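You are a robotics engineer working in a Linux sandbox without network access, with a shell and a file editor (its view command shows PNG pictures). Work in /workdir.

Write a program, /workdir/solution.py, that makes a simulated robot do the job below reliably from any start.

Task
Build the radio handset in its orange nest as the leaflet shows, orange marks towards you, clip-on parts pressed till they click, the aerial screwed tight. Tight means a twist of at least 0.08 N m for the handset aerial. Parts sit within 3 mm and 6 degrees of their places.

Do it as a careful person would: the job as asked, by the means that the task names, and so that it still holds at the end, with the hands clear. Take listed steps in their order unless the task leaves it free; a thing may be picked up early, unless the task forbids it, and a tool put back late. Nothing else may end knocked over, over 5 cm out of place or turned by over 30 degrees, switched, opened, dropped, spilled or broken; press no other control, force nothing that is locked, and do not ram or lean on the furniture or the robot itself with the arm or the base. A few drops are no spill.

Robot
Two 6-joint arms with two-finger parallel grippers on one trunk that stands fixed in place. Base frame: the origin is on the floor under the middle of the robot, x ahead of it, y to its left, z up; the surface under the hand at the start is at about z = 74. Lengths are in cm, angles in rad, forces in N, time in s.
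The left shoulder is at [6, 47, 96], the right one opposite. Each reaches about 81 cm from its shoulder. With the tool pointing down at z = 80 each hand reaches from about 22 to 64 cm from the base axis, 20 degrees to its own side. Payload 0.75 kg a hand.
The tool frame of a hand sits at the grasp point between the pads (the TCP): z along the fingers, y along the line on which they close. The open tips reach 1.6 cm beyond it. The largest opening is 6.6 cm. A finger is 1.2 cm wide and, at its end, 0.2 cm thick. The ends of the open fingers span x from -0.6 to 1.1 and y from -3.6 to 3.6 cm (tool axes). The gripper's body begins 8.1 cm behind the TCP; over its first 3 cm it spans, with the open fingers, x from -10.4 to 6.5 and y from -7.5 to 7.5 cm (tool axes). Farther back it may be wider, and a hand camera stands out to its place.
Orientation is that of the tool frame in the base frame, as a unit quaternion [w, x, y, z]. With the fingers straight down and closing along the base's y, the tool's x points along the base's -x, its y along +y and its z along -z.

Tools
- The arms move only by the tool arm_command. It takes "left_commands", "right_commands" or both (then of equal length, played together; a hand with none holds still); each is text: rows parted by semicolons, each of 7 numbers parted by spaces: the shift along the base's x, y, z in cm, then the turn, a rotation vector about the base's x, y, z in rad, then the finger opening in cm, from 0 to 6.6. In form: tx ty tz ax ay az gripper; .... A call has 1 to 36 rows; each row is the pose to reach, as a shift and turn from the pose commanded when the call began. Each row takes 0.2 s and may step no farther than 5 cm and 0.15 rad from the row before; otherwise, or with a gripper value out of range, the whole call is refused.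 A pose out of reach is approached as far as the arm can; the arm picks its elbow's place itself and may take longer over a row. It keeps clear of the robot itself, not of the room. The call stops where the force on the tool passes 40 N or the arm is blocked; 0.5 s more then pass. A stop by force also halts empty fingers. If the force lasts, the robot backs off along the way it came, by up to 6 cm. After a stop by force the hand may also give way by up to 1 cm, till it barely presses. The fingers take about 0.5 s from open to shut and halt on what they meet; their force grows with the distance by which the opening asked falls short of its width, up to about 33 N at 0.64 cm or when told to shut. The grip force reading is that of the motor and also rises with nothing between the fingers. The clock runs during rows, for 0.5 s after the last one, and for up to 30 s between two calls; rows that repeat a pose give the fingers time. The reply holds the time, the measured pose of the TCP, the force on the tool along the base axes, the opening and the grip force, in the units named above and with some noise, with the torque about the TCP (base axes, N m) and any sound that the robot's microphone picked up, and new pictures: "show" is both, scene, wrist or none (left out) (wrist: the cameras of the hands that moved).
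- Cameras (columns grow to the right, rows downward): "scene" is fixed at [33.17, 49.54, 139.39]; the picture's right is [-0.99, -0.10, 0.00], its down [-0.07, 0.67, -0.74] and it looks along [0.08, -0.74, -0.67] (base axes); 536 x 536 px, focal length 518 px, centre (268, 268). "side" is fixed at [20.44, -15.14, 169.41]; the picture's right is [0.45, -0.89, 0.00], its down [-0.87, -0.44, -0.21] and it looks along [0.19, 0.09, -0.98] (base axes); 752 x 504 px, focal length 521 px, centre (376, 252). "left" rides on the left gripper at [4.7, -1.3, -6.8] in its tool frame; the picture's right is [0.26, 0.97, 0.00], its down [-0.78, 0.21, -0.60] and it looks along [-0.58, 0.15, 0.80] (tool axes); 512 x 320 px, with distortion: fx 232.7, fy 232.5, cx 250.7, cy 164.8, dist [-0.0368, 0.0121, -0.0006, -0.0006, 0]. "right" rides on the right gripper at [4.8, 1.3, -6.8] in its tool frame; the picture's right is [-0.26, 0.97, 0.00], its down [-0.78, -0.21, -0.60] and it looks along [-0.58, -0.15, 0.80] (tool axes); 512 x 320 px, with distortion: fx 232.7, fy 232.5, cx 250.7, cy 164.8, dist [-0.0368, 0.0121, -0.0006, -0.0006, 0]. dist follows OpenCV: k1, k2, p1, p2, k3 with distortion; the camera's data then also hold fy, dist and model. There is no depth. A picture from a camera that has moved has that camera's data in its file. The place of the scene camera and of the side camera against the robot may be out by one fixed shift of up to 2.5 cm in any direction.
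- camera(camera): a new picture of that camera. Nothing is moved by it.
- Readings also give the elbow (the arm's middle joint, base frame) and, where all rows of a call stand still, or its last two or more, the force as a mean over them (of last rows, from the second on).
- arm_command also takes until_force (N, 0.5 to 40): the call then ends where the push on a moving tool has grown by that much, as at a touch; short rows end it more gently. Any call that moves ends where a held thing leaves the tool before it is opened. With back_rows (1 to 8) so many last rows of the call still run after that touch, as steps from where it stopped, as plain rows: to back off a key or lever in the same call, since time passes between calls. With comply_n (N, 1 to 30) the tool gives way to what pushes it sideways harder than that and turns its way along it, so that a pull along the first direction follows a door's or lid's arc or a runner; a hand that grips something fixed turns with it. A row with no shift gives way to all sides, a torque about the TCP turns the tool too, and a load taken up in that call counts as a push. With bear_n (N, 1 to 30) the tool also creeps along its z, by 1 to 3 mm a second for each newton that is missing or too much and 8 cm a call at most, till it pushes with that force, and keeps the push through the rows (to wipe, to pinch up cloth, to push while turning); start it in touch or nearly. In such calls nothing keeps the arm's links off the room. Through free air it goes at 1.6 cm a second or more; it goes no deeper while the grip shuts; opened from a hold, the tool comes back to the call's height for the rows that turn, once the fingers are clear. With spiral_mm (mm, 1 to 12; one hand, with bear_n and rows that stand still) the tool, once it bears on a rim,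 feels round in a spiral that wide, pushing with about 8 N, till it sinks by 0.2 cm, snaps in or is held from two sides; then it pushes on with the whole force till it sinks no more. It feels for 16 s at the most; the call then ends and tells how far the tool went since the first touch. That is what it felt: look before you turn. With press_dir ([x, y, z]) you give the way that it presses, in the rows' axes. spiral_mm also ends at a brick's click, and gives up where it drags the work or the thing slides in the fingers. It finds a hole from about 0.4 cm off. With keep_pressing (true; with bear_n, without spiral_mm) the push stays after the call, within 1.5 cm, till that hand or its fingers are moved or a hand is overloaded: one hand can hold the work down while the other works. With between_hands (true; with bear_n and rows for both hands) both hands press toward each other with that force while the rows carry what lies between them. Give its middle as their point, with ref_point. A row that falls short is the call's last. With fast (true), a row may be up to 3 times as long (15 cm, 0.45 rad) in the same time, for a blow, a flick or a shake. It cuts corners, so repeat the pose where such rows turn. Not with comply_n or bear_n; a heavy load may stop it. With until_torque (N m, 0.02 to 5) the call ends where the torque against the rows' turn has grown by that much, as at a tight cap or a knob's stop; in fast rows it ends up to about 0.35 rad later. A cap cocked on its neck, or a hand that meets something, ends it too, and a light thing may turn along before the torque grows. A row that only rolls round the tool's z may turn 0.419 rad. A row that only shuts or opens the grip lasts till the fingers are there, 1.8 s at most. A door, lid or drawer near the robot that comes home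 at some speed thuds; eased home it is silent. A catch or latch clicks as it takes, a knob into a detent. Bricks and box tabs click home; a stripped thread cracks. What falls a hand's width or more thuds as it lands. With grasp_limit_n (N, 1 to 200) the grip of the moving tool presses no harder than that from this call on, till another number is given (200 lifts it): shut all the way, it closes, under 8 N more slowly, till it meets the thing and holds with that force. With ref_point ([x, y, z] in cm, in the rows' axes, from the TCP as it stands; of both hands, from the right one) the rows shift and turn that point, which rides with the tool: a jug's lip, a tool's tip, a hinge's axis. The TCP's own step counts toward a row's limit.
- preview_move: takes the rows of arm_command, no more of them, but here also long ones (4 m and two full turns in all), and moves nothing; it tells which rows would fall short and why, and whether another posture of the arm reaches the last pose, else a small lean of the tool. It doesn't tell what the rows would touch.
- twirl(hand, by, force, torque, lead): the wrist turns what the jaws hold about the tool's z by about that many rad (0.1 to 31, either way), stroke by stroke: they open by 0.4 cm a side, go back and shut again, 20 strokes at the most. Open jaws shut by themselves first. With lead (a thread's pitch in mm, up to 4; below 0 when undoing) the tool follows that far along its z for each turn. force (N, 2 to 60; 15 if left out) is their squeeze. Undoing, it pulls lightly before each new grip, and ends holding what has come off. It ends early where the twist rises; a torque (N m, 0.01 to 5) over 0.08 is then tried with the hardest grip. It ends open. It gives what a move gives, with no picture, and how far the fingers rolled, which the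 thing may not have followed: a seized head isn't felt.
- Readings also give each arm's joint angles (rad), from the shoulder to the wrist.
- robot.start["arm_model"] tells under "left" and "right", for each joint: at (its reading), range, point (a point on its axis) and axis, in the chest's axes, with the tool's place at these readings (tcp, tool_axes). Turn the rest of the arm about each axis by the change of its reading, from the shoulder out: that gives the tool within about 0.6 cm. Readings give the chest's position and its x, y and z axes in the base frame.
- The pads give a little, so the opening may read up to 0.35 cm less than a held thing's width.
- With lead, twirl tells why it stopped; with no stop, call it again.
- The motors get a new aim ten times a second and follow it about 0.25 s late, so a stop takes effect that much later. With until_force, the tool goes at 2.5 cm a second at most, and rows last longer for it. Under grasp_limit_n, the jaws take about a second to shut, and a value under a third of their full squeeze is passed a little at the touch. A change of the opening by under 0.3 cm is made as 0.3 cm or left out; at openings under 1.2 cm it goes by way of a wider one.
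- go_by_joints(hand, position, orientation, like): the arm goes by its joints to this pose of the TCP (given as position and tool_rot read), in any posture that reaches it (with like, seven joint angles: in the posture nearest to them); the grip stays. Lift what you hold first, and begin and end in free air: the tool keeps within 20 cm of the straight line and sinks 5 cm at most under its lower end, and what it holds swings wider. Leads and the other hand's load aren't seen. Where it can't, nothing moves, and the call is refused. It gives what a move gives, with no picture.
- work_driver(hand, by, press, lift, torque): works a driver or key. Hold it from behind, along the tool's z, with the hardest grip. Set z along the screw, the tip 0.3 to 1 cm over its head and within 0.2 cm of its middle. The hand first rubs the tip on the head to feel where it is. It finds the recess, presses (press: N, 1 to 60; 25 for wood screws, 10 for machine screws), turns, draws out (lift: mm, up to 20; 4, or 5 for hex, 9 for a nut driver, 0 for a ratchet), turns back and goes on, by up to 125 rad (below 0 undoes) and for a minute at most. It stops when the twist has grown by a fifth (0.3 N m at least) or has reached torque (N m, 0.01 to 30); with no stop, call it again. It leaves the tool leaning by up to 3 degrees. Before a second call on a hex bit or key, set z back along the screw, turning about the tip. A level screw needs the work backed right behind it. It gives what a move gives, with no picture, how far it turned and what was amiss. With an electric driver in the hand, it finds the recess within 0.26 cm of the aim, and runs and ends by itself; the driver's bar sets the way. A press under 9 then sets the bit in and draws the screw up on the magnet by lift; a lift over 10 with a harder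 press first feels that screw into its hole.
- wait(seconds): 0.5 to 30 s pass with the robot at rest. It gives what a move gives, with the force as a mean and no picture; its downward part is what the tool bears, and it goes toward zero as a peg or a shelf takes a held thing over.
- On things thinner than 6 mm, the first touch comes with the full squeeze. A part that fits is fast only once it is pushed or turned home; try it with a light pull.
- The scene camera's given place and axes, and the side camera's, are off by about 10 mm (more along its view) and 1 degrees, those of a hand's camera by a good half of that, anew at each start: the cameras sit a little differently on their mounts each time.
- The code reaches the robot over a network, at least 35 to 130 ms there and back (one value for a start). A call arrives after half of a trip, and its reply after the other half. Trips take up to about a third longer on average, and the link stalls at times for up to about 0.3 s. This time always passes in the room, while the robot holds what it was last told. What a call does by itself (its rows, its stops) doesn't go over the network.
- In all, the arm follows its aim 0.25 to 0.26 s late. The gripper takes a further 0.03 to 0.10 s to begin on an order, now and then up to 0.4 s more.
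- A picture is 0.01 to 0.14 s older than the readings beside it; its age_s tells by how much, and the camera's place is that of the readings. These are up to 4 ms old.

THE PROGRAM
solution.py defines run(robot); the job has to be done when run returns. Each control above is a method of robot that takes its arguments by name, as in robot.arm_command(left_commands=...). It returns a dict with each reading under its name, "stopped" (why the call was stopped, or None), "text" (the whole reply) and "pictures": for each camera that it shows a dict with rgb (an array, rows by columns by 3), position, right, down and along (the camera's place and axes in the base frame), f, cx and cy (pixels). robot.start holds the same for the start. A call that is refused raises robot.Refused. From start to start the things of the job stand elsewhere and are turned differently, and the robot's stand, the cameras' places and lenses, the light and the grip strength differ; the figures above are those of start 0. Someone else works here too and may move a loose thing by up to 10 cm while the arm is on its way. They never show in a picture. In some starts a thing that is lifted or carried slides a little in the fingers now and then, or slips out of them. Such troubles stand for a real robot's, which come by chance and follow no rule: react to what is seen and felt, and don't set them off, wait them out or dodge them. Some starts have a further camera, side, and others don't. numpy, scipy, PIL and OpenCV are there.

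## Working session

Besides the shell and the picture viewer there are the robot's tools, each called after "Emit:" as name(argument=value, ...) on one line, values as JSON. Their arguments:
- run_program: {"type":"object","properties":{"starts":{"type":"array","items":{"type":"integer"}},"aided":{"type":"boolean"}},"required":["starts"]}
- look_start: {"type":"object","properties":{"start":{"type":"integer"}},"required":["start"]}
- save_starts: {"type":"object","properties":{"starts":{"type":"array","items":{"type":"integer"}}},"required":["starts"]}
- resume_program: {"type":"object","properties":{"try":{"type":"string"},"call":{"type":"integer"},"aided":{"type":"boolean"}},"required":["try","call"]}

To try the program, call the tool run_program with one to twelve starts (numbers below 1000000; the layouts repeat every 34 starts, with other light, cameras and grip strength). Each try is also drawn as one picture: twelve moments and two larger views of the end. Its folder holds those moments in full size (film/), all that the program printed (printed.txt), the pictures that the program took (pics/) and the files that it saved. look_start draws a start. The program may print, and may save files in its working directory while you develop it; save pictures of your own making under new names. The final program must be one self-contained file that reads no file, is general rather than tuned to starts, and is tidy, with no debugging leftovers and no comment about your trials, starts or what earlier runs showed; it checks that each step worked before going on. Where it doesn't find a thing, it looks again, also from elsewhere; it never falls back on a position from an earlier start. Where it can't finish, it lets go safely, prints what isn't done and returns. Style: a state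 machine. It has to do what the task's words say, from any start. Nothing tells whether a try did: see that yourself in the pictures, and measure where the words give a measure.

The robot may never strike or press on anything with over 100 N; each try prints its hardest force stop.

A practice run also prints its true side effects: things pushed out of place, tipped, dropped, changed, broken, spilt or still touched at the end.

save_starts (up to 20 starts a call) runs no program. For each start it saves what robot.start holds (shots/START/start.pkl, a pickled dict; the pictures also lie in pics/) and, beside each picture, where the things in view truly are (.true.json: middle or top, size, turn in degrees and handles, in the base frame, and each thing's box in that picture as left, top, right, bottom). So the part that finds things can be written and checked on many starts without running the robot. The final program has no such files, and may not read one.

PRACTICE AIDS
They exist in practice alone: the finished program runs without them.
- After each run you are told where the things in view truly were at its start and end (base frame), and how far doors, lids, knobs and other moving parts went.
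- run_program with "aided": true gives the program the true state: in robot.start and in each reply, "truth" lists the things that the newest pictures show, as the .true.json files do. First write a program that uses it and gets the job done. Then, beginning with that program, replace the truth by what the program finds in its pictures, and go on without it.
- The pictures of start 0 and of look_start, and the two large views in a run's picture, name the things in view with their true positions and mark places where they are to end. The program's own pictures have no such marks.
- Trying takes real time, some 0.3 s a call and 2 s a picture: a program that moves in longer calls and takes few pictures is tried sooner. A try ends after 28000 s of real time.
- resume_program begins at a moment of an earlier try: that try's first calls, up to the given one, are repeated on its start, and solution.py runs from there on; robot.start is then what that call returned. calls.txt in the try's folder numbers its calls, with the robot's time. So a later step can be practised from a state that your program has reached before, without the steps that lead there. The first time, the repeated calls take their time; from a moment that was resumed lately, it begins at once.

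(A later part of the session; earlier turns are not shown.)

```bash
cd /workdir; cat src/00_head.py src/10_geom.py src/20_parts.py
```

```text
"""Builds the radio handset in its nest. Lengths are in cm, angles in rad, forces in N."""

from collections import Counter
from contextlib import suppress
from dataclasses import dataclass, field
from enum import Enum, auto
from functools import cache, cached_property
from itertools import cycle, product

import cv2
import numpy as np
from scipy.spatial import ConvexHull
from scipy.spatial.transform import Rotation

PAINTS = ['plain', 'dark', 'light', 'orange', 'yellow', 'green', 'blue', 'red', 'screw']
PIXEL_ORIGIN = 0.5
# ---------------------------------------------------------------- geometry

X, Y, Z = np.eye(3)


def turn(vector):
    """Rotation matrix of a rotation vector."""
    return cv2.Rodrigues(np.asarray(vector, float))[0]


def rotvec(matrix):
    return Rotation.from_matrix(matrix).as_rotvec()


def frame(rotation=np.eye(3), place=(0, 0, 0)):
    out = np.zeros(np.shape(rotation)[:-2] + (4, 4))
    out[..., :3, :3], out[..., :3, 3], out[..., 3, 3] = rotation, place, 1
    return out


def shift(x=0.0, y=0.0, z=0.0):
    return frame(place=(x, y, z))


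def inverse(pose):
    back = pose[:3, :3].T
    return frame(back, -back @ pose[:3, 3])


def apply(pose, points):
    return np.asarray(points, float) @ pose[:3, :3].T + pose[:3, 3]


def placed(poses, points):
    """The points at each of the poses."""
    return points @ np.swapaxes(poses[:, :3, :3], 1, 2) + poses[:, None, :3, 3]


def raised(pose, height):
    return shift(z=height) @ pose


def squared_up(matrix):
    u, _, v = np.linalg.svd(matrix)
    return u @ v


def unit(vector):
    return vector / (np.linalg.norm(vector, axis=-1, keepdims=True) + 1e-12)


def nudge(pose, step):
    """The pose after a turn and a shift, both in its own axes."""
    return pose @ frame(turn(step[:3]), step[3:])


def gap(pose, other):
    """The step that nudges pose to other."""
    between = inverse(pose) @ other
    return np.r_[rotvec(between[:3, :3]), between[:3, 3]]


def carried(local):
    """How a thing at this pose on a carrier is nudged as the carrier is."""
    back = local[:3, :3].T
    return np.block([[back, np.zeros((3, 3))], [back @ np.cross(np.eye(3), local[:3, 3]).T, back]])


def angle_between(a, b):
    return float(np.arccos(np.clip(unit(a) @ unit(b), -1, 1)))


def aligning(a, b):
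    """The least rotation that takes direction a to direction b."""
    return turn(unit(np.cross(a, b)) * angle_between(a, b))


def spun(pose, angle, about):
    """The pose after a turn about the upright line through a point."""
    rotation = turn(angle * Z)
    return frame(rotation, about - rotation @ about) @ pose


def heading(pose):
    return float(np.arctan2(pose[1, 0], pose[0, 0]))


def wrapped(angle):
    return (angle + np.pi) % (2 * np.pi) - np.pi


def lattice(xs, ys, zs, spacing):
    return np.array(list(product(*(np.linspace(a, b, int(np.ceil((b - a) / spacing)) + 1) for a, b in (xs, ys, zs)))))


class Shape:
    """A rigid thing as convex solids, which hide, and as points on edges, which are matched."""

    SPACING = 0.16

    def __init__(self):
        self.solids, self.corners, self.rows, self.dots = [], [], [], []

    def edge(self, a, b, one, other, paint, crease=1.0):
        """An edge between faces with the normals one and other; crease 0 shows only as an outline."""
        a, b = np.asarray(a, float), np.asarray(b, float)
        count = max(1, int(round(np.linalg.norm(b - a) / self.SPACING)))
        for k in (np.arange(count) + 0.5) / count:
            self.rows.append(np.r_[a + k * (b - a), unit(b - a), one, other, crease, PAINTS.index(paint)])

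    def solid(self, corners):
        corners = np.asarray(corners, float)
        self.corners.append(corners)
        self.solids.append(np.unique(ConvexHull(corners).equations.round(6), axis=0))
        return self

    def box(self, xs, ys, zs, paint, crease=1.0, hollow=False):
        """A solid box, or the edges of a hollow that is open at the top."""
        spans = np.array([sorted(xs), sorted(ys), sorted(zs)], float)
        faces = np.array([(1, -1), (1, -1), (1, 1)] if hollow else [(-1, 1)] * 3)
        if not hollow:
            self.solid(list(product(*spans)))
        for along, i, j in product(range(3), (0, 1), (0, 1)) if paint else ():
            first, second = (along + 1) % 3, (along + 2) % 3
            a, b, one, other = np.zeros((4, 3))
            a[along], b[along] = spans[along]
            a[first] = b[first] = spans[first, i]
            a[second] = b[second] = spans[second, j]
            one[first], other[second] = faces[first, i], faces[second, j]
            self.edge(a, b, one, other, paint, crease)
        return self

    def outline(self, xs, ys, zs, paint):
        """The edges of a box that hides nothing."""
        self.box(xs, ys, zs, paint)
        del self.solids[-1], self.corners[-1]
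        return self

    def lathe(self, x, y, profile, paint, crease=1.0):
        """A convex turned solid about an upright axis; the profile lists (radius, height) from below."""
        profile = np.array(profile, float)
        sides = 32 if profile[:, 0].max() > 0.45 else 16
        around = np.arange(sides + 1) * 2 * np.pi / sides
        spoke = np.c_[np.cos(around), np.sin(around), 0 * around]
        middle = unit(spoke[:-1] + spoke[1:])
        base = np.array([x, y, 0.0])
        self.solid([base + r * s + z * Z for r, z in profile for s in spoke[:-1:sides // 16]])
        slopes = [(0, -1), *unit(np.diff(profile, axis=0)[:, ::-1] * [1, -1]), (0, 1)]
        for k, (r, z) in enumerate(profile):
            below, above = slopes[k], slopes[k + 1]
            for s in range(sides):
                normal = above[0] * middle[s] + above[1] * Z
                self.rows.append(np.r_[base + r * middle[s] + z * Z, np.cross(Z, middle[s]),
                                       below[0] * middle[s] + below[1] * Z, normal, crease, PAINTS.index(paint)])
                if k + 1 < len(profile):
                    self.edge(base + r * spoke[s] + z * Z, base + profile[k + 1, 0] * spoke[s] + profile[k + 1, 1] * Z,
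                              above[0] * middle[s - 1] + above[1] * Z, normal, paint, 0.0)
        return self

    def patch(self, outline, normal, paint, facing=0.15):
        """A flat mark or the mouth of a hole, which shows while it faces the eye at least so much."""
        outline = np.asarray(outline, float)
        for a, b in zip(outline, np.roll(outline, -1, axis=0)):
            outward = unit(np.cross(b - a, normal))
            self.edge(a, b, normal, outward * np.sign(outward @ (a - outline.mean(axis=0))), paint, -facing)
        return self

    def disc(self, x, y, z, radius, paint, normal=Z):
        around = np.linspace(0, 2 * np.pi, max(12, int(32 * radius)), endpoint=False)
        radius /= np.cos(np.pi / len(around))
        return self.patch(np.c_[x + radius * np.cos(around), y + radius * np.sin(around), z + 0 * around], normal, paint)

    def dot(self, paint, normal, *points):
        """Places on the surface that have this paint."""
        self.dots += [np.r_[point, normal, PAINTS.index(paint)] for point in points]
        return self

    def rim(self, x, y, half_x, half_y, thickness, zs, paint, crease=1.0):
        """Four walls round an opening of these half sizes."""
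        for k in (-1, 1):
            self.box((x + k * half_x, x + k * (half_x + thickness)),
                     (y - half_y - thickness, y + half_y + thickness), zs, paint, crease)
            self.box((x - half_x, x + half_x), (y + k * half_y, y + k * (half_y + thickness)), zs, paint, crease)
        return self

    def add(self, other, pose=np.eye(4)):
        rows = np.array(other.rows).reshape(-1, 14)
        rows[:, :12] = (rows[:, :12].reshape(-1, 3) @ pose[:3, :3].T).reshape(-1, 12)
        rows[:, :3] += pose[:3, 3]
        self.rows = [*self.rows, *rows]
        self.corners += [apply(pose, c) for c in other.corners]
        self.solids += [planes @ inverse(pose) for planes in other.solids]
        return self

    @cached_property
    def table(self):
        return np.array(self.rows).reshape(-1, 14)

    @cached_property
    def hull(self):
        corners = np.vstack(self.corners)
        return corners[ConvexHull(corners).vertices]

    @cached_property
    def centre(self):
        return (self.hull.min(axis=0) + self.hull.max(axis=0)) / 2

    def block(self, spacing):
        """Points throughout the box that bounds the shape."""
        return lattice(*np.c_[self.hull.min(axis=0), self.hull.max(axis=0)], spacing)

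    def holds(self, points, grow=0.0):
        """Which of the points lie inside the solids, grown by so much."""
        inside = np.zeros(points.shape[:-1], bool)
        for corners, planes in zip(self.corners, self.solids):
            near = ((points > corners.min(axis=0) - grow) & (points < corners.max(axis=0) + grow)).all(axis=-1)
            inside[near] |= (points[near] @ planes[:, :3].T + planes[:, 3] < grow).all(axis=1)
        return inside

    def hides(self, eye, points, grow=-0.012):
        """Which of the points the solids, grown by so much, hide from the eye."""
        if not self.solids:
            return np.zeros(len(points), bool)
        planes = np.vstack(self.solids).astype(np.float32)
        starts = np.cumsum([0] + [len(s) for s in self.solids[:-1]])
        height = (planes[:, :3] @ eye + planes[:, 3] - grow).astype(np.float32)[:, None]
        rate = planes[:, :3] @ (points - eye).T.astype(np.float32)
        crossing = -height / np.where(np.abs(rate) < 1e-9, np.float32(1e-9), rate)
        enter = np.maximum.reduceat(np.where(rate <= -1e-9, crossing, np.float32(0)), starts)
        leave = np.minimum.reduceat(np.where(rate > -1e-9, crossing, np.float32(1)), starts)
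        return (enter < leave).any(axis=0)
# ---------------------------------------------------------------- the kit
# A part's own axes: x to the user's right, -y towards the user, z up from its underside.

NEST_TOP, CASE_FLOOR, CASE_TOP, BOARD_TOP, COVER_TOP, SHAFT_TOP = 0.5, 0.32, 1.1, 1.18, 3.18, 2.6
STICK_X, STUD, LENS_PIN, BUTTON_PIN, SOCKET = 4.2, (0, 1.5), (-1.3, -1.4), (1.1, -1.3), (0, 1.1)
UPRIGHT, ON_SIDE, ON_EDGE, UPSIDE_DOWN = np.eye(3), turn(np.pi / 2 * X), turn(np.pi / 2 * Y), turn(np.pi * X)
ROUND, THREAD = 24, 6 * np.pi
FULL_SQUEEZE = 200.0


def nest_shape():
    shape = Shape().box((-9.15, 9.15), (-4.35, 4.35), (0, NEST_TOP), 'orange')
    fence = (NEST_TOP, NEST_TOP + 0.27)
    for i in (-1, 1):
        shape.box((i * 7.05, i * 7.44), (-3.35, 3.35), fence, 'plain', 0.6)
        for j in (-1, 1):
            shape.box((i * 4.56, i * 7.05), (j * 2.95, j * 3.35), fence, 'plain', 0.6)
            shape.disc(i * 8.51, j * 3.7, NEST_TOP, 0.28, 'screw')
    return shape.dot('orange', Z, *product((-8, 0, 8), (-2, 2), [NEST_TOP]))


def marked(shape, half, low, high):
    outline = [(-half, -2.91, low), (half, -2.91, low), (half, -2.91, high), (-half, -2.91, high)]
    return shape.patch(outline, -Y, 'orange').dot('orange', -Y, *product((-1, 0, 1), [-2.91], [(low + high) / 2]))


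def case_shape():
    floor, top = CASE_FLOOR, CASE_TOP
    shape = Shape().outline((-7, 7), (-2.9, 2.9), (0, top), 'dark').box((-4.72, 4.72), (-2.9, 2.9), (0, floor), None)
    shape.box((-4.72, 4.72), (-2.63, 2.63), (floor, top), 'plain', hollow=True)
    shape.rim(0, 0, 2.45, 1.34, 0.22, (floor, floor + 0.27), 'plain', 0.6)
    for k in (-1, 1):
        shape.box((k * 4.72, k * 7), (-2.9, 2.9), (0, top), None).box((-4.72, 4.72), (k * 2.63, k * 2.9), (floor, top), None)
        shape.box((k * 6.5, k * 6.66), (-2.56, 2.56), (top, top + 0.34), 'plain')
        shape.lathe(k * 5.62, 1.1, [(0.29, top), (0.29, top + 0.33)], 'light')
        shape.dot('light', Z, (k * 5.62, 1.1, top + 0.33)).dot('dark', Z, (k * 5.62, -1.1, top), (k * 3.7, 0, floor))
    return marked(shape.dot('dark', Y, *product((-1, 0, 1), [2.9], [0.7])), 2.02, 0.38, 1.06)


def battery_shape():
    shape = Shape().box((-2.34, 2.06), (-1.25, 1.25), (0.07, 1.66), 'orange', 0.5)
    terminals = Shape().lathe(-0.85, 0.62, [(0.35, 2.03), (0.35, 2.4)], 'plain').lathe(-0.85, -0.62, [(0.27, 2.03), (0.27, 2.4)], 'plain')
    shape.add(terminals, frame(ON_EDGE)).dot('orange', Z, *product((-2, 1.7), (-0.9, 0.9), [1.67]))
    return shape.dot('orange', -X, *product([-2.4], (-0.62, 0.62), [0.85])).dot('orange', -Z, (0, 0, 0.03)).dot(
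        'orange', Y, (0, 1.27, 0.85)).dot('orange', -Y, (0, -1.27, 0.85))


def board_shape():
    top = BOARD_TOP
    shape = Shape().box((-6.4, 6.4), (-2.3, 2.3), (top - 0.16, top), 'green')
    for k, paint in ((-1, 'blue'), (1, 'yellow')):
        shape.rim(k * STICK_X, 0, 1.365, 1.365, 0.195, (top, top + 0.29), paint)
        shape.box((k * 4.84, k * 6.4), (-2.25, 2.25), (0, top - 0.16), 'plain')
        shape.dot(paint, Z, *product((k * STICK_X - 1.45, k * STICK_X + 1.45), (-1.45, 1.45), [top + 0.27]))
    shape.rim(*SOCKET, 0.675, 0.42, 0.22, (top, top + 0.33), 'dark')
    shape.lathe(*BUTTON_PIN, [(0.3, top), (0.3, top + 0.28)], 'dark')
    return shape.dot('green', Z, *product((-STICK_X, -1.8, 1.8, STICK_X), (-0.5, 0.5), [top]))


def crystal_shape():
    """A mirror-like can with rounded edges: only the flats that face the eye stand out, the broad ones soonest."""
    shape, outer, flat = Shape().box((-0.63, 0.63), (-0.38, 0.38), (0.02, 1.38), None), (0.65, 0.4, 0.7), (0.57, 0.32, 0.595)
    for axis, side in product(range(3), (-1, 1)):
        normal, u, v = side * np.eye(3)[axis], *(np.eye(3)[k] * flat[k] for k in (axis - 1, axis - 2))
        shape.patch(0.7 * Z + outer[axis] * normal + [u + v, u - v, -u - v, v - u], normal, 'plain', 0.2 if axis == 1 else 0.4)
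    return shape


def stick_shape(paint):
    shape = Shape().box((-1.29, 1.29), (-1.29, 1.29), (0, 1.26), paint, 0.6).lathe(0, 0, [(0.93, 1.26), (0.5, 1.94)], 'dark', 0.5)
    shape.lathe(0, 0, [(0.46, 1.94), (0.46, SHAFT_TOP)], 'plain', 0.5).lathe(0, 0, [(0.3, SHAFT_TOP), (0.3, 3.06)], 'plain', 0.5)
    for out in (X, Y, -X, -Y):
        shape.dot(paint, out, 1.3 * out + 0.6 * Z).dot('dark', unit(out + 0.5 * Z), 0.73 * out + 1.6 * Z)
    return shape.dot(paint, -Z, (0, 0, 0))


def cover_shape():
    top = COVER_TOP
    shape = Shape().box((-7, 7), (-2.9, 2.9), (0, top), 'plain')
    for x, y, radius in ((-STICK_X, 0, 1.075), (STICK_X, 0, 1.075), (*BUTTON_PIN, 0.7)):
        shape.disc(x, y, top, radius, 'dark').dot('dark', Z, (x, y, top))
    shape.lathe(*LENS_PIN, [(0.29, top), (0.29, top + 0.3)], 'dark').lathe(*STUD, [(0.2, top), (0.2, top + 0.8)], 'plain')
    shape.dot('light', Z, (-1.1, 1.3, top), (1.3, 1.4, top), (-6.2, 0, top), (6.2, 0, top))
    return marked(shape, 1.78, 0.04, 0.66)


def knob_shape(profile, paint, bore):
    radius, height = profile[0][0], profile[-1][1]
    shape = Shape().lathe(0, 0, profile, paint, 0).disc(0, 0, 0, bore, 'dark', -Z)
    for out in (X, Y, -X, -Y):
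        shape.dot(paint, out, radius * out + 0.4 * height * Z)
        shape.dot(paint, Z, 0.1 * out + height * Z)
    return shape


def aerial_shape():
    shape = Shape().lathe(0, 0, [(0.97, 0), (0.97, 1.92), (0.28, 2.62)], 'dark', 0)
    shape.lathe(0, 0, [(0.28, 2.62), (0.28, 8.14)], 'dark', 0).lathe(0, 0, [(0.39, 8.14), (0.39, 8.85)], 'dark', 0)
    for out in (X, Y, -X, -Y):
        shape.dot('dark', out, 0.95 * out + Z, 0.28 * out + 5 * Z, 0.37 * out + 8.5 * Z)
    return shape.dot('dark', Z, 8.95 * Z)


@dataclass
class Hold:
    """Two opposite faces to pinch: the axis that joins them, the box between them, and points to pinch at.

    A hold that is not firm only serves to shift the part; one with yaws may be turned so about the upright through it.
    """
    axis: int
    spans: tuple
    points: list
    cost: float = 0.0
    squeeze: float = FULL_SQUEEZE
    firm: bool = True
    yaws: tuple = (0.0,)


class Body:
    """A rigid thing that looks alike in so many turns, with its pose on its carrier: the floor (None), the nest or a hand."""

    def __init__(self, name, shape, symmetry, rests):
        self.name, self.shape, self.symmetry, self.rests = name, shape, symmetry, rests
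        self.carrier = self.local = None
        self.fitted = False
        self.faint = self.ends_alike = name == 'crystal'
        self.clear_share = 0.7 if self.faint else 0.58

    @property
    def known(self):
        return self.local is not None

    @property
    def pose(self):
        return self.local if self.carrier is None else self.carrier.pose @ self.local

    @property
    def middle(self):
        return apply(self.pose, self.shape.centre)

    def correct(self, step):
        if self.known:
            self.local = nudge(self.local, step)

    def about_middle(self, rotation):
        return frame(rotation, self.shape.centre - rotation @ self.shape.centre)

    def turns(self, count=None):
        """The changes of pose that make no difference, as far as is known."""
        turns = [frame(turn(angle * Z)) for angle in np.linspace(0, 2 * np.pi, count or self.symmetry, endpoint=False)]
        return np.array(turns + [self.about_middle(UPSIDE_DOWN) @ pose for pose in turns if self.ends_alike])

    def looks(self):
        """The changes of pose that a camera cannot tell."""
        if self.name == 'crystal':
            return np.array([self.about_middle(turn(k * np.pi / 2 * Y) @ side) for k in range(4) for side in (UPRIGHT, UPSIDE_DOWN)])
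        return self.turns(360 if self.symmetry == ROUND else None)

    def nearest(self, pose, like, by_looks=False):
        """Of the poses that are the same as this one, that which is turned least from like."""
        poses = pose @ (self.looks() if by_looks or self.symmetry == ROUND else self.turns())
        return poses[np.einsum('nij,ij->n', poses[:, :3, :3], like[:3, :3]).argmax()]

    def alike(self, pose, other):
        step = gap(self.nearest(pose, other, by_looks=True), other)
        return np.linalg.norm(step[:3]) < 0.2 and np.linalg.norm(step[3:]) < 0.8

    def resting(self, rotation, place):
        """The pose with this rotation in which the thing stands on a point."""
        offset = rotation @ self.shape.centre
        offset[2] = (self.shape.hull @ rotation[2]).min()
        return frame(rotation, place - offset)


class Part(Body):
    """A part of the kit. It meets its host from entry above its seat on; its joint is loose, a clip or a thread.

    A part with slack can slide so far from its seat along its own x.
    """

    def __init__(self, name, shape, host, seat, entry, symmetry, rests, holds, joint='clip', slack=0.0):
        super().__init__(name, shape, symmetry, rests)
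        self.host, self.seat, self.entry, self.holds, self.joint, self.slack = host, seat, entry, holds, joint, slack
        self.last_seen, self.merit, self.turned, self.mishaps = None, 0.0, 0.0, []
        self.sure = self.doubted = self.caught = False

    def stands_on_its_head(self):
        """The crystal's ends look alike, but only one clicks in: the one that is down now is known to be the other."""
        self.local, self.ends_alike = self.local @ self.about_middle(UPSIDE_DOWN if self.pose[2, 2] > 0 else UPRIGHT), False


def kit():
    """The parts in the leaflet's order."""
    ledge = NEST_TOP + CASE_TOP
    deck, roof = ledge + BOARD_TOP, ledge + COVER_TOP
    tumbling = (UPRIGHT, ON_SIDE, UPSIDE_DOWN)

    def along(xs, z):
        return [(x, 0, z) for x in xs]

    def round_hold(radius, low, high, x=0.0, y=0.0, **more):
        return Hold(1, ((x - 0.25, x + 0.25), (y - radius, y + radius), (low, high)),
                    [(x, y, z) for z in np.linspace(low, high, int((high - low) / 0.35) + 2)[1:-1]], **more)

    def end_hold(half, length):
        return Hold(2, ((-half, half), (-half, half), (0, length)), along((0,), length / 2), 4.0, firm=False)

    def stick(paint, x):
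        return Part(f'{paint} stick', stick_shape(paint), 'board', shift(x, 0, deck), 0.4, 4, (ON_SIDE, UPRIGHT),
                    [Hold(1, ((-1.3, 1.3), (-1.3, 1.3), (0, 1.25)), along((0,), 0.6) + along((-0.5, 0, 0.5), 0.9)),
                     end_hold(0.3, 3.06)])

    def cap(paint, x):
        return Part(f'{paint} cap', knob_shape([(0.88, 0), (0.88, 1.13), (0.76, 1.36)], paint, 0.35), f'{paint} stick',
                    shift(x, 0, deck + SHAFT_TOP), 0.46, ROUND, tumbling, [round_hold(0.9, 0, 1.2), end_hold(0.55, 1.36)])

    return [
        Part('case', case_shape(), 'nest', shift(0, 0, NEST_TOP), 0.3, 1, (UPRIGHT,),
             [Hold(1, ((-7, 7), (-2.9, 2.9), (0, CASE_TOP)), along((-3, -1.5, 0, 1.5, 3), 0.6))], 'loose'),
        Part('battery', battery_shape(), 'case', shift(-0.05, 0, NEST_TOP + CASE_FLOOR + 0.05), 0.3, 1, (UPRIGHT, ON_SIDE),
             [Hold(1, ((-2.4, 2.0), (-1.3, 1.3), (0.1, 1.6)), along((-1, 0, 1), 0.9)),
              Hold(0, ((-2.4, 2.4), (-1.0, 1.0), (0.5, 1.2)), along((0,), 0.85), 3.0, firm=False),
              Hold(2, ((-2.4, 2.0), (-1.2, 1.2), (0, 1.7)), along((0,), 0.85), 1.0)], 'loose', 0.4),
        Part('board', board_shape(), 'case', shift(0, 0, ledge), 0.4, 1, (UPRIGHT,),
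             [Hold(1, ((-6.4, 6.4), (-2.3, 2.3), (0.85, 1.4)), along((-3, -1.5, 0, 1.5, 3), 1.13))]),
        Part('crystal', crystal_shape(), 'board', shift(*SOCKET, deck), 0.4, 2, (ON_SIDE, UPRIGHT),
             [Hold(0, ((-0.65, 0.65), (-0.4, 0.4), (0, 1.4)), along((0,), 0.7) + along((0,), 1.0)),
              Hold(1, ((-0.65, 0.65), (-0.4, 0.4), (0, 1.4)), along((0,), 0.7) + along((0,), 1.0)),
              Hold(2, ((-0.65, 0.65), (-0.4, 0.4), (0, 1.4)), along((0,), 0.7))]),
        Part('button', knob_shape([(0.585, 0), (0.585, 2.26), (0.43, 2.48)], 'green', 0.38), 'board', shift(*BUTTON_PIN, deck),
             0.4, ROUND, (ON_SIDE, UPRIGHT, UPSIDE_DOWN), [round_hold(0.6, 0, 2.2), end_hold(0.35, 2.48)]),
        stick('blue', -STICK_X), stick('yellow', STICK_X),
        Part('cover', cover_shape(), 'board', shift(0, 0, ledge), 0.4, 1, (UPRIGHT,),
             [Hold(1, ((-7, 7), (-2.9, 2.9), (0, COVER_TOP)), along((-5, -3, -1.5, 0, 1.5, 3, 5), 2.0), squeeze=11.0),
              round_hold(0.2, COVER_TOP, COVER_TOP + 0.8, *STUD, cost=5.0, firm=False, yaws=np.radians(range(0, 180, 30)))]),
        Part('aerial', aerial_shape(), 'cover', shift(*STUD, roof), 0.8, ROUND, (UPRIGHT, ON_SIDE),
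             [round_hold(0.95, 0, 1.95), round_hold(0.28, 3.2, 5.0, cost=3.0, firm=False)], 'thread'),
        Part('lens', knob_shape([(0.585, 0), (0.585, 0.85), (0.48, 1.13), (0.2, 1.33)], 'red', 0.35), 'cover', shift(*LENS_PIN, roof),
             0.4, ROUND, tumbling, [round_hold(0.6, 0, 1.0), end_hold(0.3, 1.33)]),
        cap('blue', -STICK_X), cap('yellow', STICK_X)]
```

```bash
cd /workdir; cat src/30_vision.py src/35_hand.py src/40_arm.py src/45_belief.py
```

```text
# ---------------------------------------------------------------- matching shapes to pictures

# What rises across an outline towards the inside of a thing of each paint, as weights of red, green and blue.
RISES = np.array([(0, 0, 0), (-.33, -.33, -.33), (.33, .33, .33), (1, -.2, -.8), (.55, .45, -1), (-.8, 1, -.2),
                  (-.65, -.35, 1), (1, -.6, -.4), (-.8, .1, 1)], np.float32)
# The middle and half width of the hues from orange to red, in degrees.
HUES = ((21, 11), (47, 12), (140, 35), (220, 25), (354, 13))
FARTHEST = 40


class View:
    """One picture, white-balanced, with its lens."""

    def __init__(self, picture):
        rgb = np.asarray(picture['rgb'], np.float32)
        coarse = cv2.resize(rgb, None, fx=0.125, fy=0.125, interpolation=cv2.INTER_AREA).reshape(-1, 3)
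        grey = coarse[np.ptp(coarse, axis=1) < 0.3 * coarse.max(axis=1)]
        grey = grey if len(grey) > 50 else coarse
        bright = grey[grey.sum(axis=1) >= np.percentile(grey.sum(axis=1), 70)]
        self.rgb = rgb / np.maximum(np.median(bright, axis=0), 1).astype(np.float32)
        self.size = np.array(rgb.shape[1::-1])
        self.focal = np.array([picture['f'], picture.get('fy', picture['f'])], float)
        self.middle = np.array([picture['cx'], picture['cy']], float) - PIXEL_ORIGIN
        self.lens = np.array(picture.get('dist', np.zeros(5)), float)
        self.told = frame(squared_up(np.array([picture[k] for k in ('right', 'down', 'along')], float).T),
                          picture['position'])
        self.blocked = np.zeros(rgb.shape[:2], np.uint8)

    def project(self, points):
        """Pixels of points that are given in the camera's axes."""
        flat = points[..., :2] / np.maximum(points[..., 2:], 0.3)
        x, y = flat[..., 0], flat[..., 1]
        k1, k2, p1, p2 = self.lens[:4]
        r2 = np.minimum(x * x + y * y, 3.0)
        scale = 1 + r2 * (k1 + r2 * k2)
        bent = np.stack([x * scale + 2 * p1 * x * y + p2 * (r2 + 2 * x * x),
                         y * scale + 2 * p2 * x * y + p1 * (r2 + 2 * y * y)], -1)
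        return bent * self.focal + self.middle

    def rays(self, pixels):
        matrix = np.array([[self.focal[0], 0, self.middle[0]], [0, self.focal[1], self.middle[1]], [0, 0, 1]])
        flat = cv2.undistortPoints(np.asarray(pixels, float).reshape(-1, 1, 2), matrix, self.lens).reshape(-1, 2)
        return np.c_[flat, np.ones(len(flat))]

    def shows(self, pixels, border=3):
        inside = ((pixels >= border) & (pixels <= self.size - 1 - border)).all(axis=-1)
        spots = np.clip(np.round(pixels), 0, self.size - 1).astype(int)
        return inside & (self.blocked[spots[..., 1], spots[..., 0]] == 0)

    def sample(self, pixels, image=None):
        pixels = np.asarray(pixels, np.float32)
        flat = pixels.reshape(len(pixels), -1, 2)
        out = cv2.remap(self.rgb if image is None else image, flat, None, cv2.INTER_LINEAR, borderMode=cv2.BORDER_REPLICATE)
        return out.reshape(pixels.shape[:-1] + out.shape[2:])

    @cached_property
    def paints(self):
        """For each pixel and paint, how well the one suits the other (0 to 1)."""
        soft = cv2.GaussianBlur(self.rgb, (0, 0), 0.8)
        hue, value = cv2.cvtColor(soft, cv2.COLOR_RGB2HSV)[..., 0], soft.max(axis=2)
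        vivid = np.clip((np.ptp(soft, axis=2) / (value + 0.1) - 0.17) / 0.18, 0, 1)
        greys = [np.clip(level / 0.2, 0, 1) * (1 - vivid) for level in (0.62 - value, value - 0.42)]
        tints = [np.clip(1.5 - np.abs((hue - middle + 180) % 360 - 180) / width, 0, 1) * vivid for middle, width in HUES]
        return np.stack([1 - vivid, *greys, *tints], -1)

    @cached_property
    def slopes(self):
        """The gradient against the local brightness, with a border: its products xx, xy, yy, and what it is for each paint."""
        soft = cv2.GaussianBlur(self.rgb, (0, 0), 1.2)
        level = cv2.GaussianBlur(self.rgb.max(axis=2), (0, 0), 3)[..., None] + 0.15
        dx, dy = (cv2.copyMakeBorder(cv2.Sobel(soft, cv2.CV_32F, *d, scale=0.125) / level, *[FARTHEST] * 4, cv2.BORDER_CONSTANT)
                  for d in ((1, 0), (0, 1)))
        third = np.full(3, 1 / 3, np.float32)
        return ((dx * dx) @ third, (dx * dy) @ third, (dy * dy) @ third), (dx @ RISES.T, dy @ RISES.T)

    @cached_property
    def hidden(self):
        return np.pad(self.blocked > 0, FARTHEST, constant_values=True)


@dataclass
class Edges:
    """The edge points of a shape that a view should show."""
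    index: np.ndarray
    points: np.ndarray
    pixels: np.ndarray
    normals: np.ndarray
    paints: np.ndarray
    weights: np.ndarray


@dataclass
class Match:
    """A shape's pose in the camera's axes, the share and number of edge points that agree, and their information."""
    pose: np.ndarray
    share: float = 0.0
    count: float = 0.0
    information: np.ndarray = field(default_factory=lambda: np.zeros((6, 6)))


def visible_edges(view, shape, pose, screens=(), most=700):
    """screens are other (shape, pose) that may stand in front."""
    table, eye = shape.table, inverse(pose)[:3, 3]
    sight = unit(eye - table[:, :3])
    one, other = (sight * table[:, 6:9]).sum(axis=1), (sight * table[:, 9:12]).sum(axis=1)
    crease = table[:, 12]
    outline = ((one > 0) != (other > 0)) & (crease >= 0)
    keep = outline | ((crease > 0) & (one > 0.05) & (other > 0.05)) | ((crease < 0) & (one > -crease))
    keep &= np.abs((sight * table[:, 3:6]).sum(axis=1)) < 0.95
    seen = apply(pose, table[:, :3])
    index = np.flatnonzero(keep & (seen[:, 2] > 2) & view.shows(view.project(seen)))
    index = index[::1 + len(index) // (3 * most)]
    index = index[~shape.hides(eye, table[index, :3] + 0.02 * sight[index])]
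    for screen, place in screens:
        back = inverse(place)
        index = index[~screen.hides(back[:3, 3], apply(back, seen[index]), grow=0.1)]
    index = index[::1 + len(index) // most]
    rows, seen = table[index], seen[index]
    pixels = view.project(seen)
    along = view.project(seen + 0.01 * rows[:, 3:6] @ pose[:3, :3].T) - pixels
    normals = unit(along[:, ::-1] * [1, -1])
    outward = np.where(crease[index, None] < 0, rows[:, 9:12], rows[:, 6:9] + rows[:, 9:12])
    normals *= np.sign(((view.project(seen + 0.01 * outward @ pose[:3, :3].T) - pixels) * normals).sum(axis=1, keepdims=True))
    bounding = outline[index] | (crease[index] < 0)
    return Edges(index, rows[:, :3], pixels, normals, rows[:, 13].astype(int) * bounding,
                 np.where(bounding, 1.0, 0.5 * crease[index]))


def edge_strength(plain, rise, paints):
    """How well a gradient along the outward normal, of this size and this rise of the paint, suits an edge."""
    return np.where(paints[:, None] > 0, np.maximum(0.3 * plain - rise, 0), plain)


def edge_offsets(view, edges, reach):
    """How far along its normal each edge truly lies, and how clear it is (0 to 1)."""
    step = 0.5 if reach < 4 else 1.0
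    across = np.arange(-np.ceil(reach / step) * step - 1.5, np.ceil(reach / step) * step + 1.51, step)
    normals = edges.normals[:, None, None]
    spots = (edges.pixels[:, None, None] + across[None, :, None, None] * normals
             + np.array([-1.5, -0.5, 0.5, 1.5])[None, None, :, None] * normals[..., ::-1] * [1, -1])
    colours = view.sample(spots).mean(axis=2)
    span = int(round(2 / step))
    level = colours.max(axis=2).mean(axis=1)[:, None, None] + 0.15
    slope = (colours[:, span:] - colours[:, :-span]) / level
    strength = edge_strength(np.linalg.norm(slope, axis=2) / np.sqrt(3), (slope @ RISES[edges.paints, :, None])[..., 0], edges.paints)
    before, here, after = strength[:, :-2], strength[:, 1:-1], strength[:, 2:]
    places = across[span // 2 + 1:-span // 2 - 1]
    peaks = np.where((here >= before) & (here > after), here, 0)
    best = (np.sqrt(peaks) * np.exp(-0.5 * (places / reach) ** 2)).argmax(axis=1)
    pick = np.arange(len(best)), best
    bend = np.minimum(before[pick] - 2 * here[pick] + after[pick], -1e-6)
    offsets = places[best] + step * np.clip(0.5 * (before[pick] - after[pick]) / bend, -0.5, 0.5)
    clear = np.clip((peaks[pick] - 0.025) / 0.07, 0, 1)
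    return offsets, clear * view.shows(edges.pixels + offsets[:, None] * edges.normals, 2)


def edge_jacobian(view, edges, pose):
    """How each edge moves along its normal as the pose is nudged."""
    seen = apply(pose, edges.points)
    scaled = edges.normals * view.focal / seen[:, 2:]
    pull = np.c_[scaled, -(scaled * seen[:, :2]).sum(axis=1) / seen[:, 2]] @ pose[:3, :3]
    return np.c_[np.cross(edges.points, pull), pull]


def firmness(pose, axes, turns, shifts, about=(0, 0, 0)):
    """Information that holds a pose within these spreads, along axes (given like the pose), about a point of its own."""
    own = pose[:3, :3].T @ axes
    mix = np.zeros((6, 6))
    mix[:3, :3] = mix[3:, 3:] = own.T
    mix[3:, :3] = own.T @ np.cross(np.eye(3), np.asarray(about, float)).T
    return mix.T @ np.diag(1 / np.square(np.r_[np.broadcast_to(turns, 3), np.broadcast_to(shifts, 3)])) @ mix


def refine(view, shape, pose, prior, firm, screens=(), reaches=(6, 4, 2.5, 1.5, 1.5)):
    """Moves the pose till the shape's edges lie on the picture's, held towards the prior by firm."""
    match = Match(pose)
    for reach in reaches:
        edges = visible_edges(view, shape, pose, screens)
        if len(edges.index) < 8:
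            return Match(pose)
        offsets, clear = edge_offsets(view, edges, reach)
        jacobian = edge_jacobian(view, edges, pose)
        pulled, step = gap(pose, prior), np.zeros(6)
        spread = 0.5 + 0.2 * reach
        for width in (1.5 * reach, reach, max(0.6 * reach, 1.0)):
            left = offsets - jacobian @ step
            weights = clear * edges.weights / (1 + (2 * left / width) ** 2) ** 2 / spread ** 2
            information = jacobian.T @ (jacobian * weights[:, None])
            step = np.linalg.solve(information + firm, jacobian.T @ (weights * offsets) + firm @ pulled)
        pose = nudge(pose, step)
        agree = (edges.weights * clear * np.exp(-0.5 * ((offsets - jacobian @ step) / 0.7) ** 2)).sum()
        match = Match(pose, agree / edges.weights.sum(), agree, information)
    return match


def slide_search(view, shape, pose, radius, screens=()):
    """The best fit among sideways shifts by up to radius pixels, as (score, pose)."""
    edges = visible_edges(view, shape, pose, screens, most=130)
    if len(edges.index) < 8:
        return 0.0, pose
    radius = int(min(radius, FARTHEST))
    step = 2 if radius < 20 else 3
    span = np.arange(-(radius // step) * step, radius + 1, step)
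    moves = np.stack(np.meshgrid(span, span), -1).reshape(-1, 2)
    strides = [1, view.hidden.shape[1]]
    cells = ((np.round(edges.pixels).astype(int) + FARTHEST) @ strides)[:, None] + moves @ strides
    (xx, xy, yy), (dx, dy) = view.slopes
    x, y = edges.normals.T.astype(np.float32)[..., None]
    plain = np.sqrt(np.abs(x * x * xx.take(cells) + 2 * x * y * xy.take(cells) + y * y * yy.take(cells)))
    painted = cells * len(RISES) + edges.paints[:, None]
    strength = np.tanh(edge_strength(plain, x * dx.take(painted) + y * dy.take(painted), edges.paints) / 0.05)
    scores = edges.weights @ np.where(view.hidden.take(cells), 0.2, strength) / edges.weights.sum()
    best = (scores - 0.04 * (moves ** 2).sum(axis=1) / radius ** 2).argmax()
    middle = apply(pose, edges.points).mean(axis=0)
    ray = view.rays(view.project(middle) + moves[best])[0]
    return scores[best], shift(*(ray * middle[2] - middle)) @ pose


def lettering(view, pose):
    """Whether the battery's label reads the right way round at this pose, from -1 to 1: its upper line is the longer one."""
    ink = lattice((-1.5, -0.9), (0.4, 0.7), (1.68, 1.68), 0.1)
    pixels = view.project(apply(pose, np.stack([ink, ink * [-1, -1, 1] - 0.28 * X])))
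    if unit(inverse(pose)[:3, 3] - ink[0])[2] < 0.3 or not view.shows(pixels).all():
        return 0.0
    red, _, blue = view.sample(pixels).mean(axis=1).T
    return np.clip(5 * (blue / (red + 0.01)) @ [1, -1], -1, 1)


def bore(view, shape, pose):
    """Whether the end of a knob that faces the eye looks as it should, from -1 to 1: the lower one is hollow, and so darker inside."""
    facing = unit(inverse(pose)[:3, 3] - shape.centre)[2]
    circle = spins(2, np.arange(12) * np.pi / 6)[..., 0]
    end, radius = (2 * shape.centre, 0.39) if facing > 0 else (0 * Z, 0.47)
    pixels = view.project(apply(pose, end + np.stack([0.12 * circle, radius * circle])))
    if not view.shows(pixels).all():
        return 0.0
    middle, rim = view.sample(pixels).max(axis=2)
    closed = np.clip((np.median(middle) / (np.percentile(rim, 20) + 0.005) - 0.85) / 0.12, -1, 1)
    return closed * np.sign(facing) * np.clip(5 * abs(facing) - 1, 0, 1)


def paint_agreement(view, shape, pose, screens=()):
    """How well the shape's paints are seen where they should be (0 to 1); None where none is in view."""
    dots, eye = np.array(shape.dots).reshape(-1, 7), inverse(pose)[:3, 3]
    sight, seen = unit(eye - dots[:, :3]), apply(pose, dots[:, :3])
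    shown = ((sight * dots[:, 3:6]).sum(axis=1) > 0.2) & view.shows(view.project(seen))
    shown &= ~shape.hides(eye, dots[:, :3] + 0.05 * dots[:, 3:6])
    for screen, place in screens:
        back = inverse(place)
        shown &= ~screen.hides(back[:3, 3], apply(back, seen))
    if not shown.any():
        return None
    columns, rows = np.round(view.project(seen[shown])).astype(int).T
    paints = dots[shown, 6].astype(int)
    suits = view.paints[rows, columns, paints]
    return np.mean([suits[paints == paint].mean() for paint in np.unique(paints)])
# ---------------------------------------------------------------- the gripper

TIP = 1.6
PAD_X = 0.34
# Sections of a finger: z, then its span along x and, from the pad outwards, along y.
FINGER = np.array([(TIP, -0.154, 0.833, 0.0, 0.162), (-0.9, -1.019, 1.343, 0.232, 1.245), (-2.2, -1.6, 1.6, 0.25, 1.85),
                   (-5.5, -3.4, 1.6, 0.25, 2.0)])
KNUCKLE = np.array([(-3.0, -1.0, 1.8, 0.6, 3.4), (-5.5, -3.0, 2.0, 0.6, 4.0)])
# The faces of the gripper's body: the rail, the hand camera, the block that stands out opposite, and the wrist.
BODY = (((-3.4, 3.0), (-7.5, 7.5), (-8.1, -8.1)), ((3.0, 6.4), (-3.4, 3.4), (-5.6, -5.6)), ((6.5, 6.5), (-3.4, 3.4), (-8.1, -6.8)),
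        ((-10.4, -4.8), (-2.8, 2.8), (-8.1, -8.1)), ((-11.8, -11.8), (-2.8, 2.8), (-14, -10)),
        ((4, 4), (-3.5, 3.5), (-18, -9.7)), ((-4, -4), (-3.5, 3.5), (-18, -15.5)))
# How far forward and up the trunk reaches, and the balls round the gripper (x, y, z, radius) that the robot keeps clear of it.
TRUNK = np.array([18.3, 83.3])
BALLS = np.array([*product([0.3], (-2.5, 2.5), [-1.4], [1.9]), *product([0.1], (-3.1, 3.1), [-4.2], [2.4]),
                  *product([-0.3], (-4.3, 4.3), [-8.2], [2.7]), (5.6, 0, -7.6, 0.5), (-8, 0, -10.8, 2.6), (-0.4, 0, -14.2, 4.1),
                  (0.7, 0, -19.8, 4.1)])


def section(row, width, side):
< truncated lines 277-290 >
...       shape.edge(tip[k], root[k], normals[k - 1], normals[k], 'dark', 0)
            shape.edge(tip[k], tip[(k + 1) % 4], normals[k], Z, 'dark', 0)
    return shape


def finger_points(rows, count, width, opening):
    """Points on the space that both fingers sweep between two widths."""
    steps = np.linspace(0, 1, count)[:, None]
    return np.array([(x, side * y, z) for z, x0, x1, y0, y1 in rows[0] + steps * (rows[1] - rows[0])
                     for x in (x0, (x0 + x1) / 2, x1) for y in (width / 2 + y0, opening / 2 + y1) for side in (-1, 1)])


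@cache
def gripper_points(width, opening):
    """The gripper's surface, in three groups from the fingertips to the body."""
    return (finger_points(FINGER[:2], 7, width, opening),
            np.vstack([finger_points(rows, 4, width, opening) for rows in (FINGER[1:3], FINGER[2:], KNUCKLE)]),
            np.vstack([lattice(*face, 1.4) for face in BODY]))


def block_fingers(view, mount, width):
    """Marks the pixels that the fingers cover."""
    for side, rows in product((-1, 1), (FINGER[:2], FINGER[1:3], FINGER[2:], KNUCKLE)):
        corners = np.vstack([section(row, width, side) for row in rows])
        pixels = view.project(apply(inverse(mount), corners))
        cv2.fillConvexPoly(view.blocked, cv2.convexHull(np.round(pixels).astype(np.int32)), 1)
    view.blocked = cv2.dilate(view.blocked, cv2.getStructuringElement(cv2.MORPH_ELLIPSE, (7, 7)))


def find_mount(view, told, width):
    """Where the camera truly sits on the gripper, from the fingers in its picture."""
    shape, prior = finger_shape(width), inverse(told)
    firm = firmness(prior, np.eye(3), 0.006, [0.35, 0.35, 0.7], about=told[:3, 3])
    starts = sorted((slide_search(view, shape, shift(z=z) @ prior, 28) for z in np.arange(-1.6, 1.7, 0.4)), key=lambda s: -s[0])
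    match = max((refine(view, shape, pose, prior, firm) for _, pose in starts[:3]), key=lambda m: m.share)
    return inverse(match.pose), match.share
# ---------------------------------------------------------------- the arms

SIDES = {'left': 1, 'right': -1}
UPPER_ARM, FOREARM, HAND = np.array([5.955, 0, 30.0]), 30.0, 19.97
CRANK = np.arctan2(UPPER_ARM[0], UPPER_ARM[2])
LOWEST = np.array([-2.9, -1.7, CRANK + 0.27, -2.9, 0.25, -2.93])
HIGHEST = np.array([2.9, 1.225, 2.9, 2.9, 2.08, 2.93])
DOWN = np.diag([-1.0, 1.0, -1.0])
WIDEST = 6.6

# The joints are springs (N m per rad) that sag under the arm's weight and stick within a band (rad).
STIFFNESS = np.array([90.0, 225.0, 215.0, 48.0, 78.0, 20.0])
SAG_BY_TOOL = np.array([0, 0.15, 0.10, 0.35, 0.35, 0]) * 1e-3
SAG_BY_WRIST = np.array([0, 0.26, 0.23, 0, 0, 0]) * 1e-3
BAND = np.array([4.3, 2.5, 8.0, 1.5, 1.5, 3.5]) * 1e-3
BAND_BY_SAG = np.array([0, 0.5, 0, 0, 0, 0])


class Setback(Exception):
    """A step did not work out; the message says how."""


def strain(joints):
    """What speaks against postures; without bound where they cannot be taken."""
    room = np.minimum(joints - LOWEST, HIGHEST - joints)
    cost = (np.maximum(0, 1 - room / [0.2, 0.2, 0.25, 0.3, 0.25, 0.25]) ** 2) @ [1, 2, 4, 2, 3, 1] + 0.15 * joints[..., 3] ** 2
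    cost += 150 * np.maximum(0, 0.045 - room[..., 1])
    return np.where((room > 0).all(axis=-1), cost, np.inf)


def spins(axis, angles):
    """Rotations about the y (1) or z (2) axis."""
    out = np.zeros(np.shape(angles) + (3, 3))
    a, b = (axis + 1) % 3, (axis + 2) % 3
    out[..., axis, axis] = 1
    out[..., a, a] = out[..., b, b] = np.cos(angles)
    out[..., b, a] = np.sin(angles)
    out[..., a, b] = -out[..., b, a]
    return out


class Linkage:
    """The geometry of one arm: waist, shoulder, elbow, forearm roll, wrist pitch, wrist roll."""

    def __init__(self, side, chest):
        self.shoulder = np.asarray(chest, float) + [6.0, 47.0 * SIDES[side], 0]
        self.signs = np.where([1, 0, 0, 1, 0, 1], -SIDES[side], 1)

    def chain(self, joints):
        """The tool's pose, and a point on and the direction of each joint's axis."""
        rotation, place, points, axes = np.eye(3), self.shoulder + 0 * joints[..., :3], [], []
        links = (0 * Z, UPPER_ARM, 0 * Z, FOREARM * Z, 0 * Z, HAND * Z)
        for axis, sign, angle, link in zip((2, 1, 1, 2, 1, 2), self.signs, np.transpose(joints), links):
            rotation = rotation @ spins(axis, sign * angle)
            points.append(place)
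            axes.append(sign * rotation[..., axis])
            place = place + rotation @ link
        return frame(rotation, place), np.array(points), np.array(axes)

    def tool(self, joints):
        return self.chain(joints)[0]

    def jacobian(self, joints, point=None):
        """How the tool turns, and how a point on it shifts, for each joint (base axes)."""
        tool, points, axes = self.chain(joints)
        return np.c_[axes, np.cross(axes, (tool[:3, 3] if point is None else point) - points)].T

    def solve(self, poses):
        """Joint angles for one tool pose or many; out of reach, the elbow comes out straight."""
        wrist = poses[..., :3, 3] - HAND * poses[..., :3, 2] - self.shoulder
        upper = np.linalg.norm(UPPER_ARM)
        bend = np.arccos(np.clip(((wrist ** 2).sum(axis=-1) - upper ** 2 - FOREARM ** 2) / (2 * upper * FOREARM), -1, 1))
        waist = np.arctan2(wrist[..., 1], wrist[..., 0])
        lean = (np.arctan2(np.hypot(wrist[..., 0], wrist[..., 1]), wrist[..., 2])
                - np.arctan2(FOREARM * np.sin(bend), upper + FOREARM * np.cos(bend)))
        rest = np.swapaxes(spins(2, waist) @ spins(1, lean + bend), -1, -2) @ poses[..., :3, :3]
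        return self.signs * np.stack([waist, lean - CRANK, bend + CRANK, np.arctan2(rest[..., 1, 2], rest[..., 0, 2]),
                                      np.arccos(np.clip(rest[..., 2, 2], -1, 1)),
                                      np.arctan2(rest[..., 2, 1], -rest[..., 2, 0])], -1)

    def sag(self, joints):
        tool, points, axes = self.chain(joints)
        return (SAG_BY_TOOL * np.cross(tool[:3, 3] - points, axes)[:, 2]
                + SAG_BY_WRIST * np.cross(points[4] - points, axes)[:, 2])


class Arm:
    """Moves one arm in the joint angles that its motors read, making up for sag and friction."""

    def __init__(self, robot, side):
        self.robot, self.side = robot, side
        self.linkage = Linkage(side, robot.start['chest position'])
        self.bias, self.lean = np.zeros(6), np.zeros(6)
        self.aim, self.opening = None, WIDEST
        self.clicked, self.popped, self.lost = False, False, True
        self.read(robot.start)

    def read(self, reply):
        self.reply = reply
        joints = np.delete(reply[self.side + '_joint angles'], 2)
        missing = reply[self.side + '_position'] - self.linkage.tool(joints)[:3, 3]
        self.joints = joints + np.linalg.pinv(self.linkage.jacobian(joints)[3:]) @ missing
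        self.width = reply[self.side + '_width']
        self.force = np.array(reply.get(self.side + '_mean force', reply[self.side + '_wrist_force']), float)  # DEV
        self.clicked |= any(word in str(reply.get('heard')) for word in ('snap', 'click'))
        self.popped |= 'pop' in str(reply.get('heard'))

    def regain(self):
        """Makes the commanded pose known again; for free air only."""
        aim = np.clip(self.joints - self.linkage.sag(self.joints), LOWEST - 0.1, HIGHEST + 0.1)
        pose = self.linkage.tool(aim)
        self.aim, self.bias, self.lean = aim, np.zeros(6), np.zeros(6)
        with suppress(self.robot.Refused):
            self.read(self.robot.go_by_joints(hand=self.side, position=pose[:3, 3].tolist(), like=np.insert(aim, 2, 0).tolist(),
                                              orientation=np.roll(Rotation.from_matrix(pose[:3, :3]).as_quat(), 1).tolist()))
            self.lost = False

    def aim_for(self, joints, lean):
        sag = self.linkage.sag(joints)
        return joints - sag - self.bias + lean * (BAND + BAND_BY_SAG * np.abs(sag))

    def send(self, aims, openings=None, **options):
        """Commands these joint angles, a row each, or more rows where the step is too long for one."""
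        rows, before = [], self.aim
        for aim, opening in zip(aims, np.broadcast_to(self.opening if openings is None else openings, len(aims))):
            step = np.linalg.norm(gap(self.linkage.tool(before), self.linkage.tool(aim)).reshape(2, 3), axis=1)
            count = int(max(step / [0.145, 4.8])) + 1
            rows += [(before + (aim - before) * k / count, opening) for k in range(1, count + 1)]
            before = aim
        while rows:
            now, rows = rows[:36], rows[36:]
            origin = self.linkage.tool(self.aim)
            poses = [self.linkage.tool(aim) for aim, _ in now]
            text = ';'.join(' '.join(f'{number:.5f}' for number in (*(pose - origin)[:3, 3],
                                                                    *rotvec(pose[:3, :3] @ origin[:3, :3].T), opening))
                            for pose, (_, opening) in zip(poses, now))
            self.read(self.robot.arm_command(**{self.side + '_commands': text}, **({} if rows else options)))
            self.aim, self.opening = now[-1]
            if why := self.reply['stopped'] or 'out of reach' * (f'{self.side} hand out of reach' in self.reply['text']):
                self.aim, self.lost = self.aim_for(self.joints, 0), True
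                if 'until_torque' in options and 'torque' in why:
                    return
                raise Setback(f'the {self.side} arm was stopped: {why}')

    def follow(self, path, openings=None, **options):
        """Goes through these joint angles, leaning on each joint the way that it has to go."""
        aims, before = [], self.joints
        for joints in path:
            self.lean = np.clip(self.lean + (joints - before) / 0.001, -1, 1)
            aims.append(self.aim_for(joints, self.lean))
            before = joints
        self.send(aims, openings, **options)

    def give(self, joints, force, point=None, torque=(0, 0, 0)):
        """By how much the joints yield when the tool pushes with this force at a point."""
        return self.linkage.jacobian(joints, point).T @ np.r_[torque, np.asarray(force) / 100] / STIFFNESS
# ---------------------------------------------------------------- what is known, and how well


class Calibration:
    """What an arm's readings miss: joint offsets, flex under its weight, play that changes as it moves, the gripper's seat."""

    PLAY = np.array([3.0, 3.0, 3.0, 5.0, 5.0, 5.0]) * 1e-3
    SPREADS = np.r_[[0.03] * 6, [1.0] * 6, PLAY, [0.006] * 3, [0.1] * 3]

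    def __init__(self, linkage, mount):
        self.linkage, self.mount = linkage, mount
        self.values = np.zeros(24)
        self.seen_from = None

    def correct(self, step):
        self.values = self.values + step

    def error(self, joints):
        offsets, flex, play, _ = self.values.reshape(4, 6)
        return offsets + flex * self.linkage.sag(joints) + play

    def tool(self, joints):
        return nudge(self.linkage.tool(joints + self.error(joints)), self.values[18:])

    def joints_for(self, tools, near=None):
        """The readings at which the tool truly takes one pose, or roughly many poses like those near these readings."""
        joints = self.linkage.solve(tools @ inverse(nudge(np.eye(4), self.values[18:])))
        return joints - self.error(joints - self.error(joints) if near is None else near)

    def sensitivity(self, joints, pose):
        """How a thing that rides with the tool is nudged by each of the values."""
        by_joints = np.kron(np.eye(2), pose[:3, :3].T) @ self.linkage.jacobian(joints + self.error(joints), pose[:3, 3])
        return np.c_[by_joints, by_joints * self.linkage.sag(joints), by_joints, carried(inverse(self.tool(joints)) @ pose)]


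class Belief:
    """A Kalman filter over the arms' calibrations and the poses of the nest and the parts."""

    FLOOR = np.diag(np.square([0.002] * 3 + [0.015] * 3))

    def __init__(self):
        self.cov, self.slots = np.zeros((0, 0)), {}

    def reset(self, member, cov):
        """From now on the member is known this well, and apart from all else."""
        if member not in self.slots:
            self.slots[member] = slice(len(self.cov), len(self.cov) + len(cov))
            self.cov = np.pad(self.cov, (0, len(cov)))
        slot = self.slots[member]
        self.cov[slot], self.cov[:, slot] = 0, 0
        self.cov[slot, slot] = cov

    def loosen(self, member, cov):
        self.cov[self.slots[member], self.slots[member]] += cov

    def drift(self, calibration, joints):
        """Forgets as much of an arm's play as its way from the last picture to these readings calls for."""
        if calibration.seen_from is not None:
            way = np.abs(joints - calibration.seen_from)
            kept = np.exp(-(way.max() / 0.6) ** 1.5 - 0.04 * np.tanh(way / 0.003))
            index = self.slots[calibration].start + np.arange(12, 18)
            calibration.values[12:18] *= kept
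            self.cov[index] *= kept[:, None]
            self.cov[:, index] *= kept
            self.cov[index, index] += (1 - kept ** 2) * calibration.PLAY ** 2
        calibration.seen_from = joints

    def sensitivity(self, view, body):
        """How the body's pose against the camera is nudged by each unknown."""
        out = np.zeros((6, len(self.cov)))
        out[:, self.slots[body]] = np.eye(6)
        if body.carrier is not view.hand:
            out[:, self.slots[view.hand.calibration]] = -view.hand.calibration.sensitivity(view.joints, body.pose)
            if body.carrier:
                out[:, self.slots[body.carrier]] = carried(body.local)
        return out

    def spread(self, view, body):
        """The covariance of the body's pose against the camera."""
        sensitivity = self.sensitivity(view, body)
        return sensitivity @ self.cov @ sensitivity.T + self.FLOOR

    def hand_spread(self, view, pose):
        """The covariance, against the camera, that the arm alone gives to a fixed thing seen at this pose."""
        sensitivity, slot = view.hand.calibration.sensitivity(view.joints, view.pose @ pose), self.slots[view.hand.calibration]
        return sensitivity @ self.cov[slot, slot] @ sensitivity.T

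    def absorb(self, view, body, match):
        """Takes in a match that was made with the present spread as its prior."""
        sensitivity, firm = self.sensitivity(view, body), np.linalg.inv(self.spread(view, body))
        gain = self.cov @ sensitivity.T @ firm
        before = view.sees(body)
        wanted = sensitivity @ gain @ gap(before, match.pose)
        self.correct(gain @ gap(before, match.pose))
        self.correct(gain @ (wanted - gap(before, view.sees(body))))
        self.cov -= gain @ (np.linalg.inv(firm) - np.linalg.inv(firm + match.information)) @ gain.T
        self.cov = (self.cov + self.cov.T) / 2

    def correct(self, step):
        for member, slot in self.slots.items():
            member.correct(step[slot])
```

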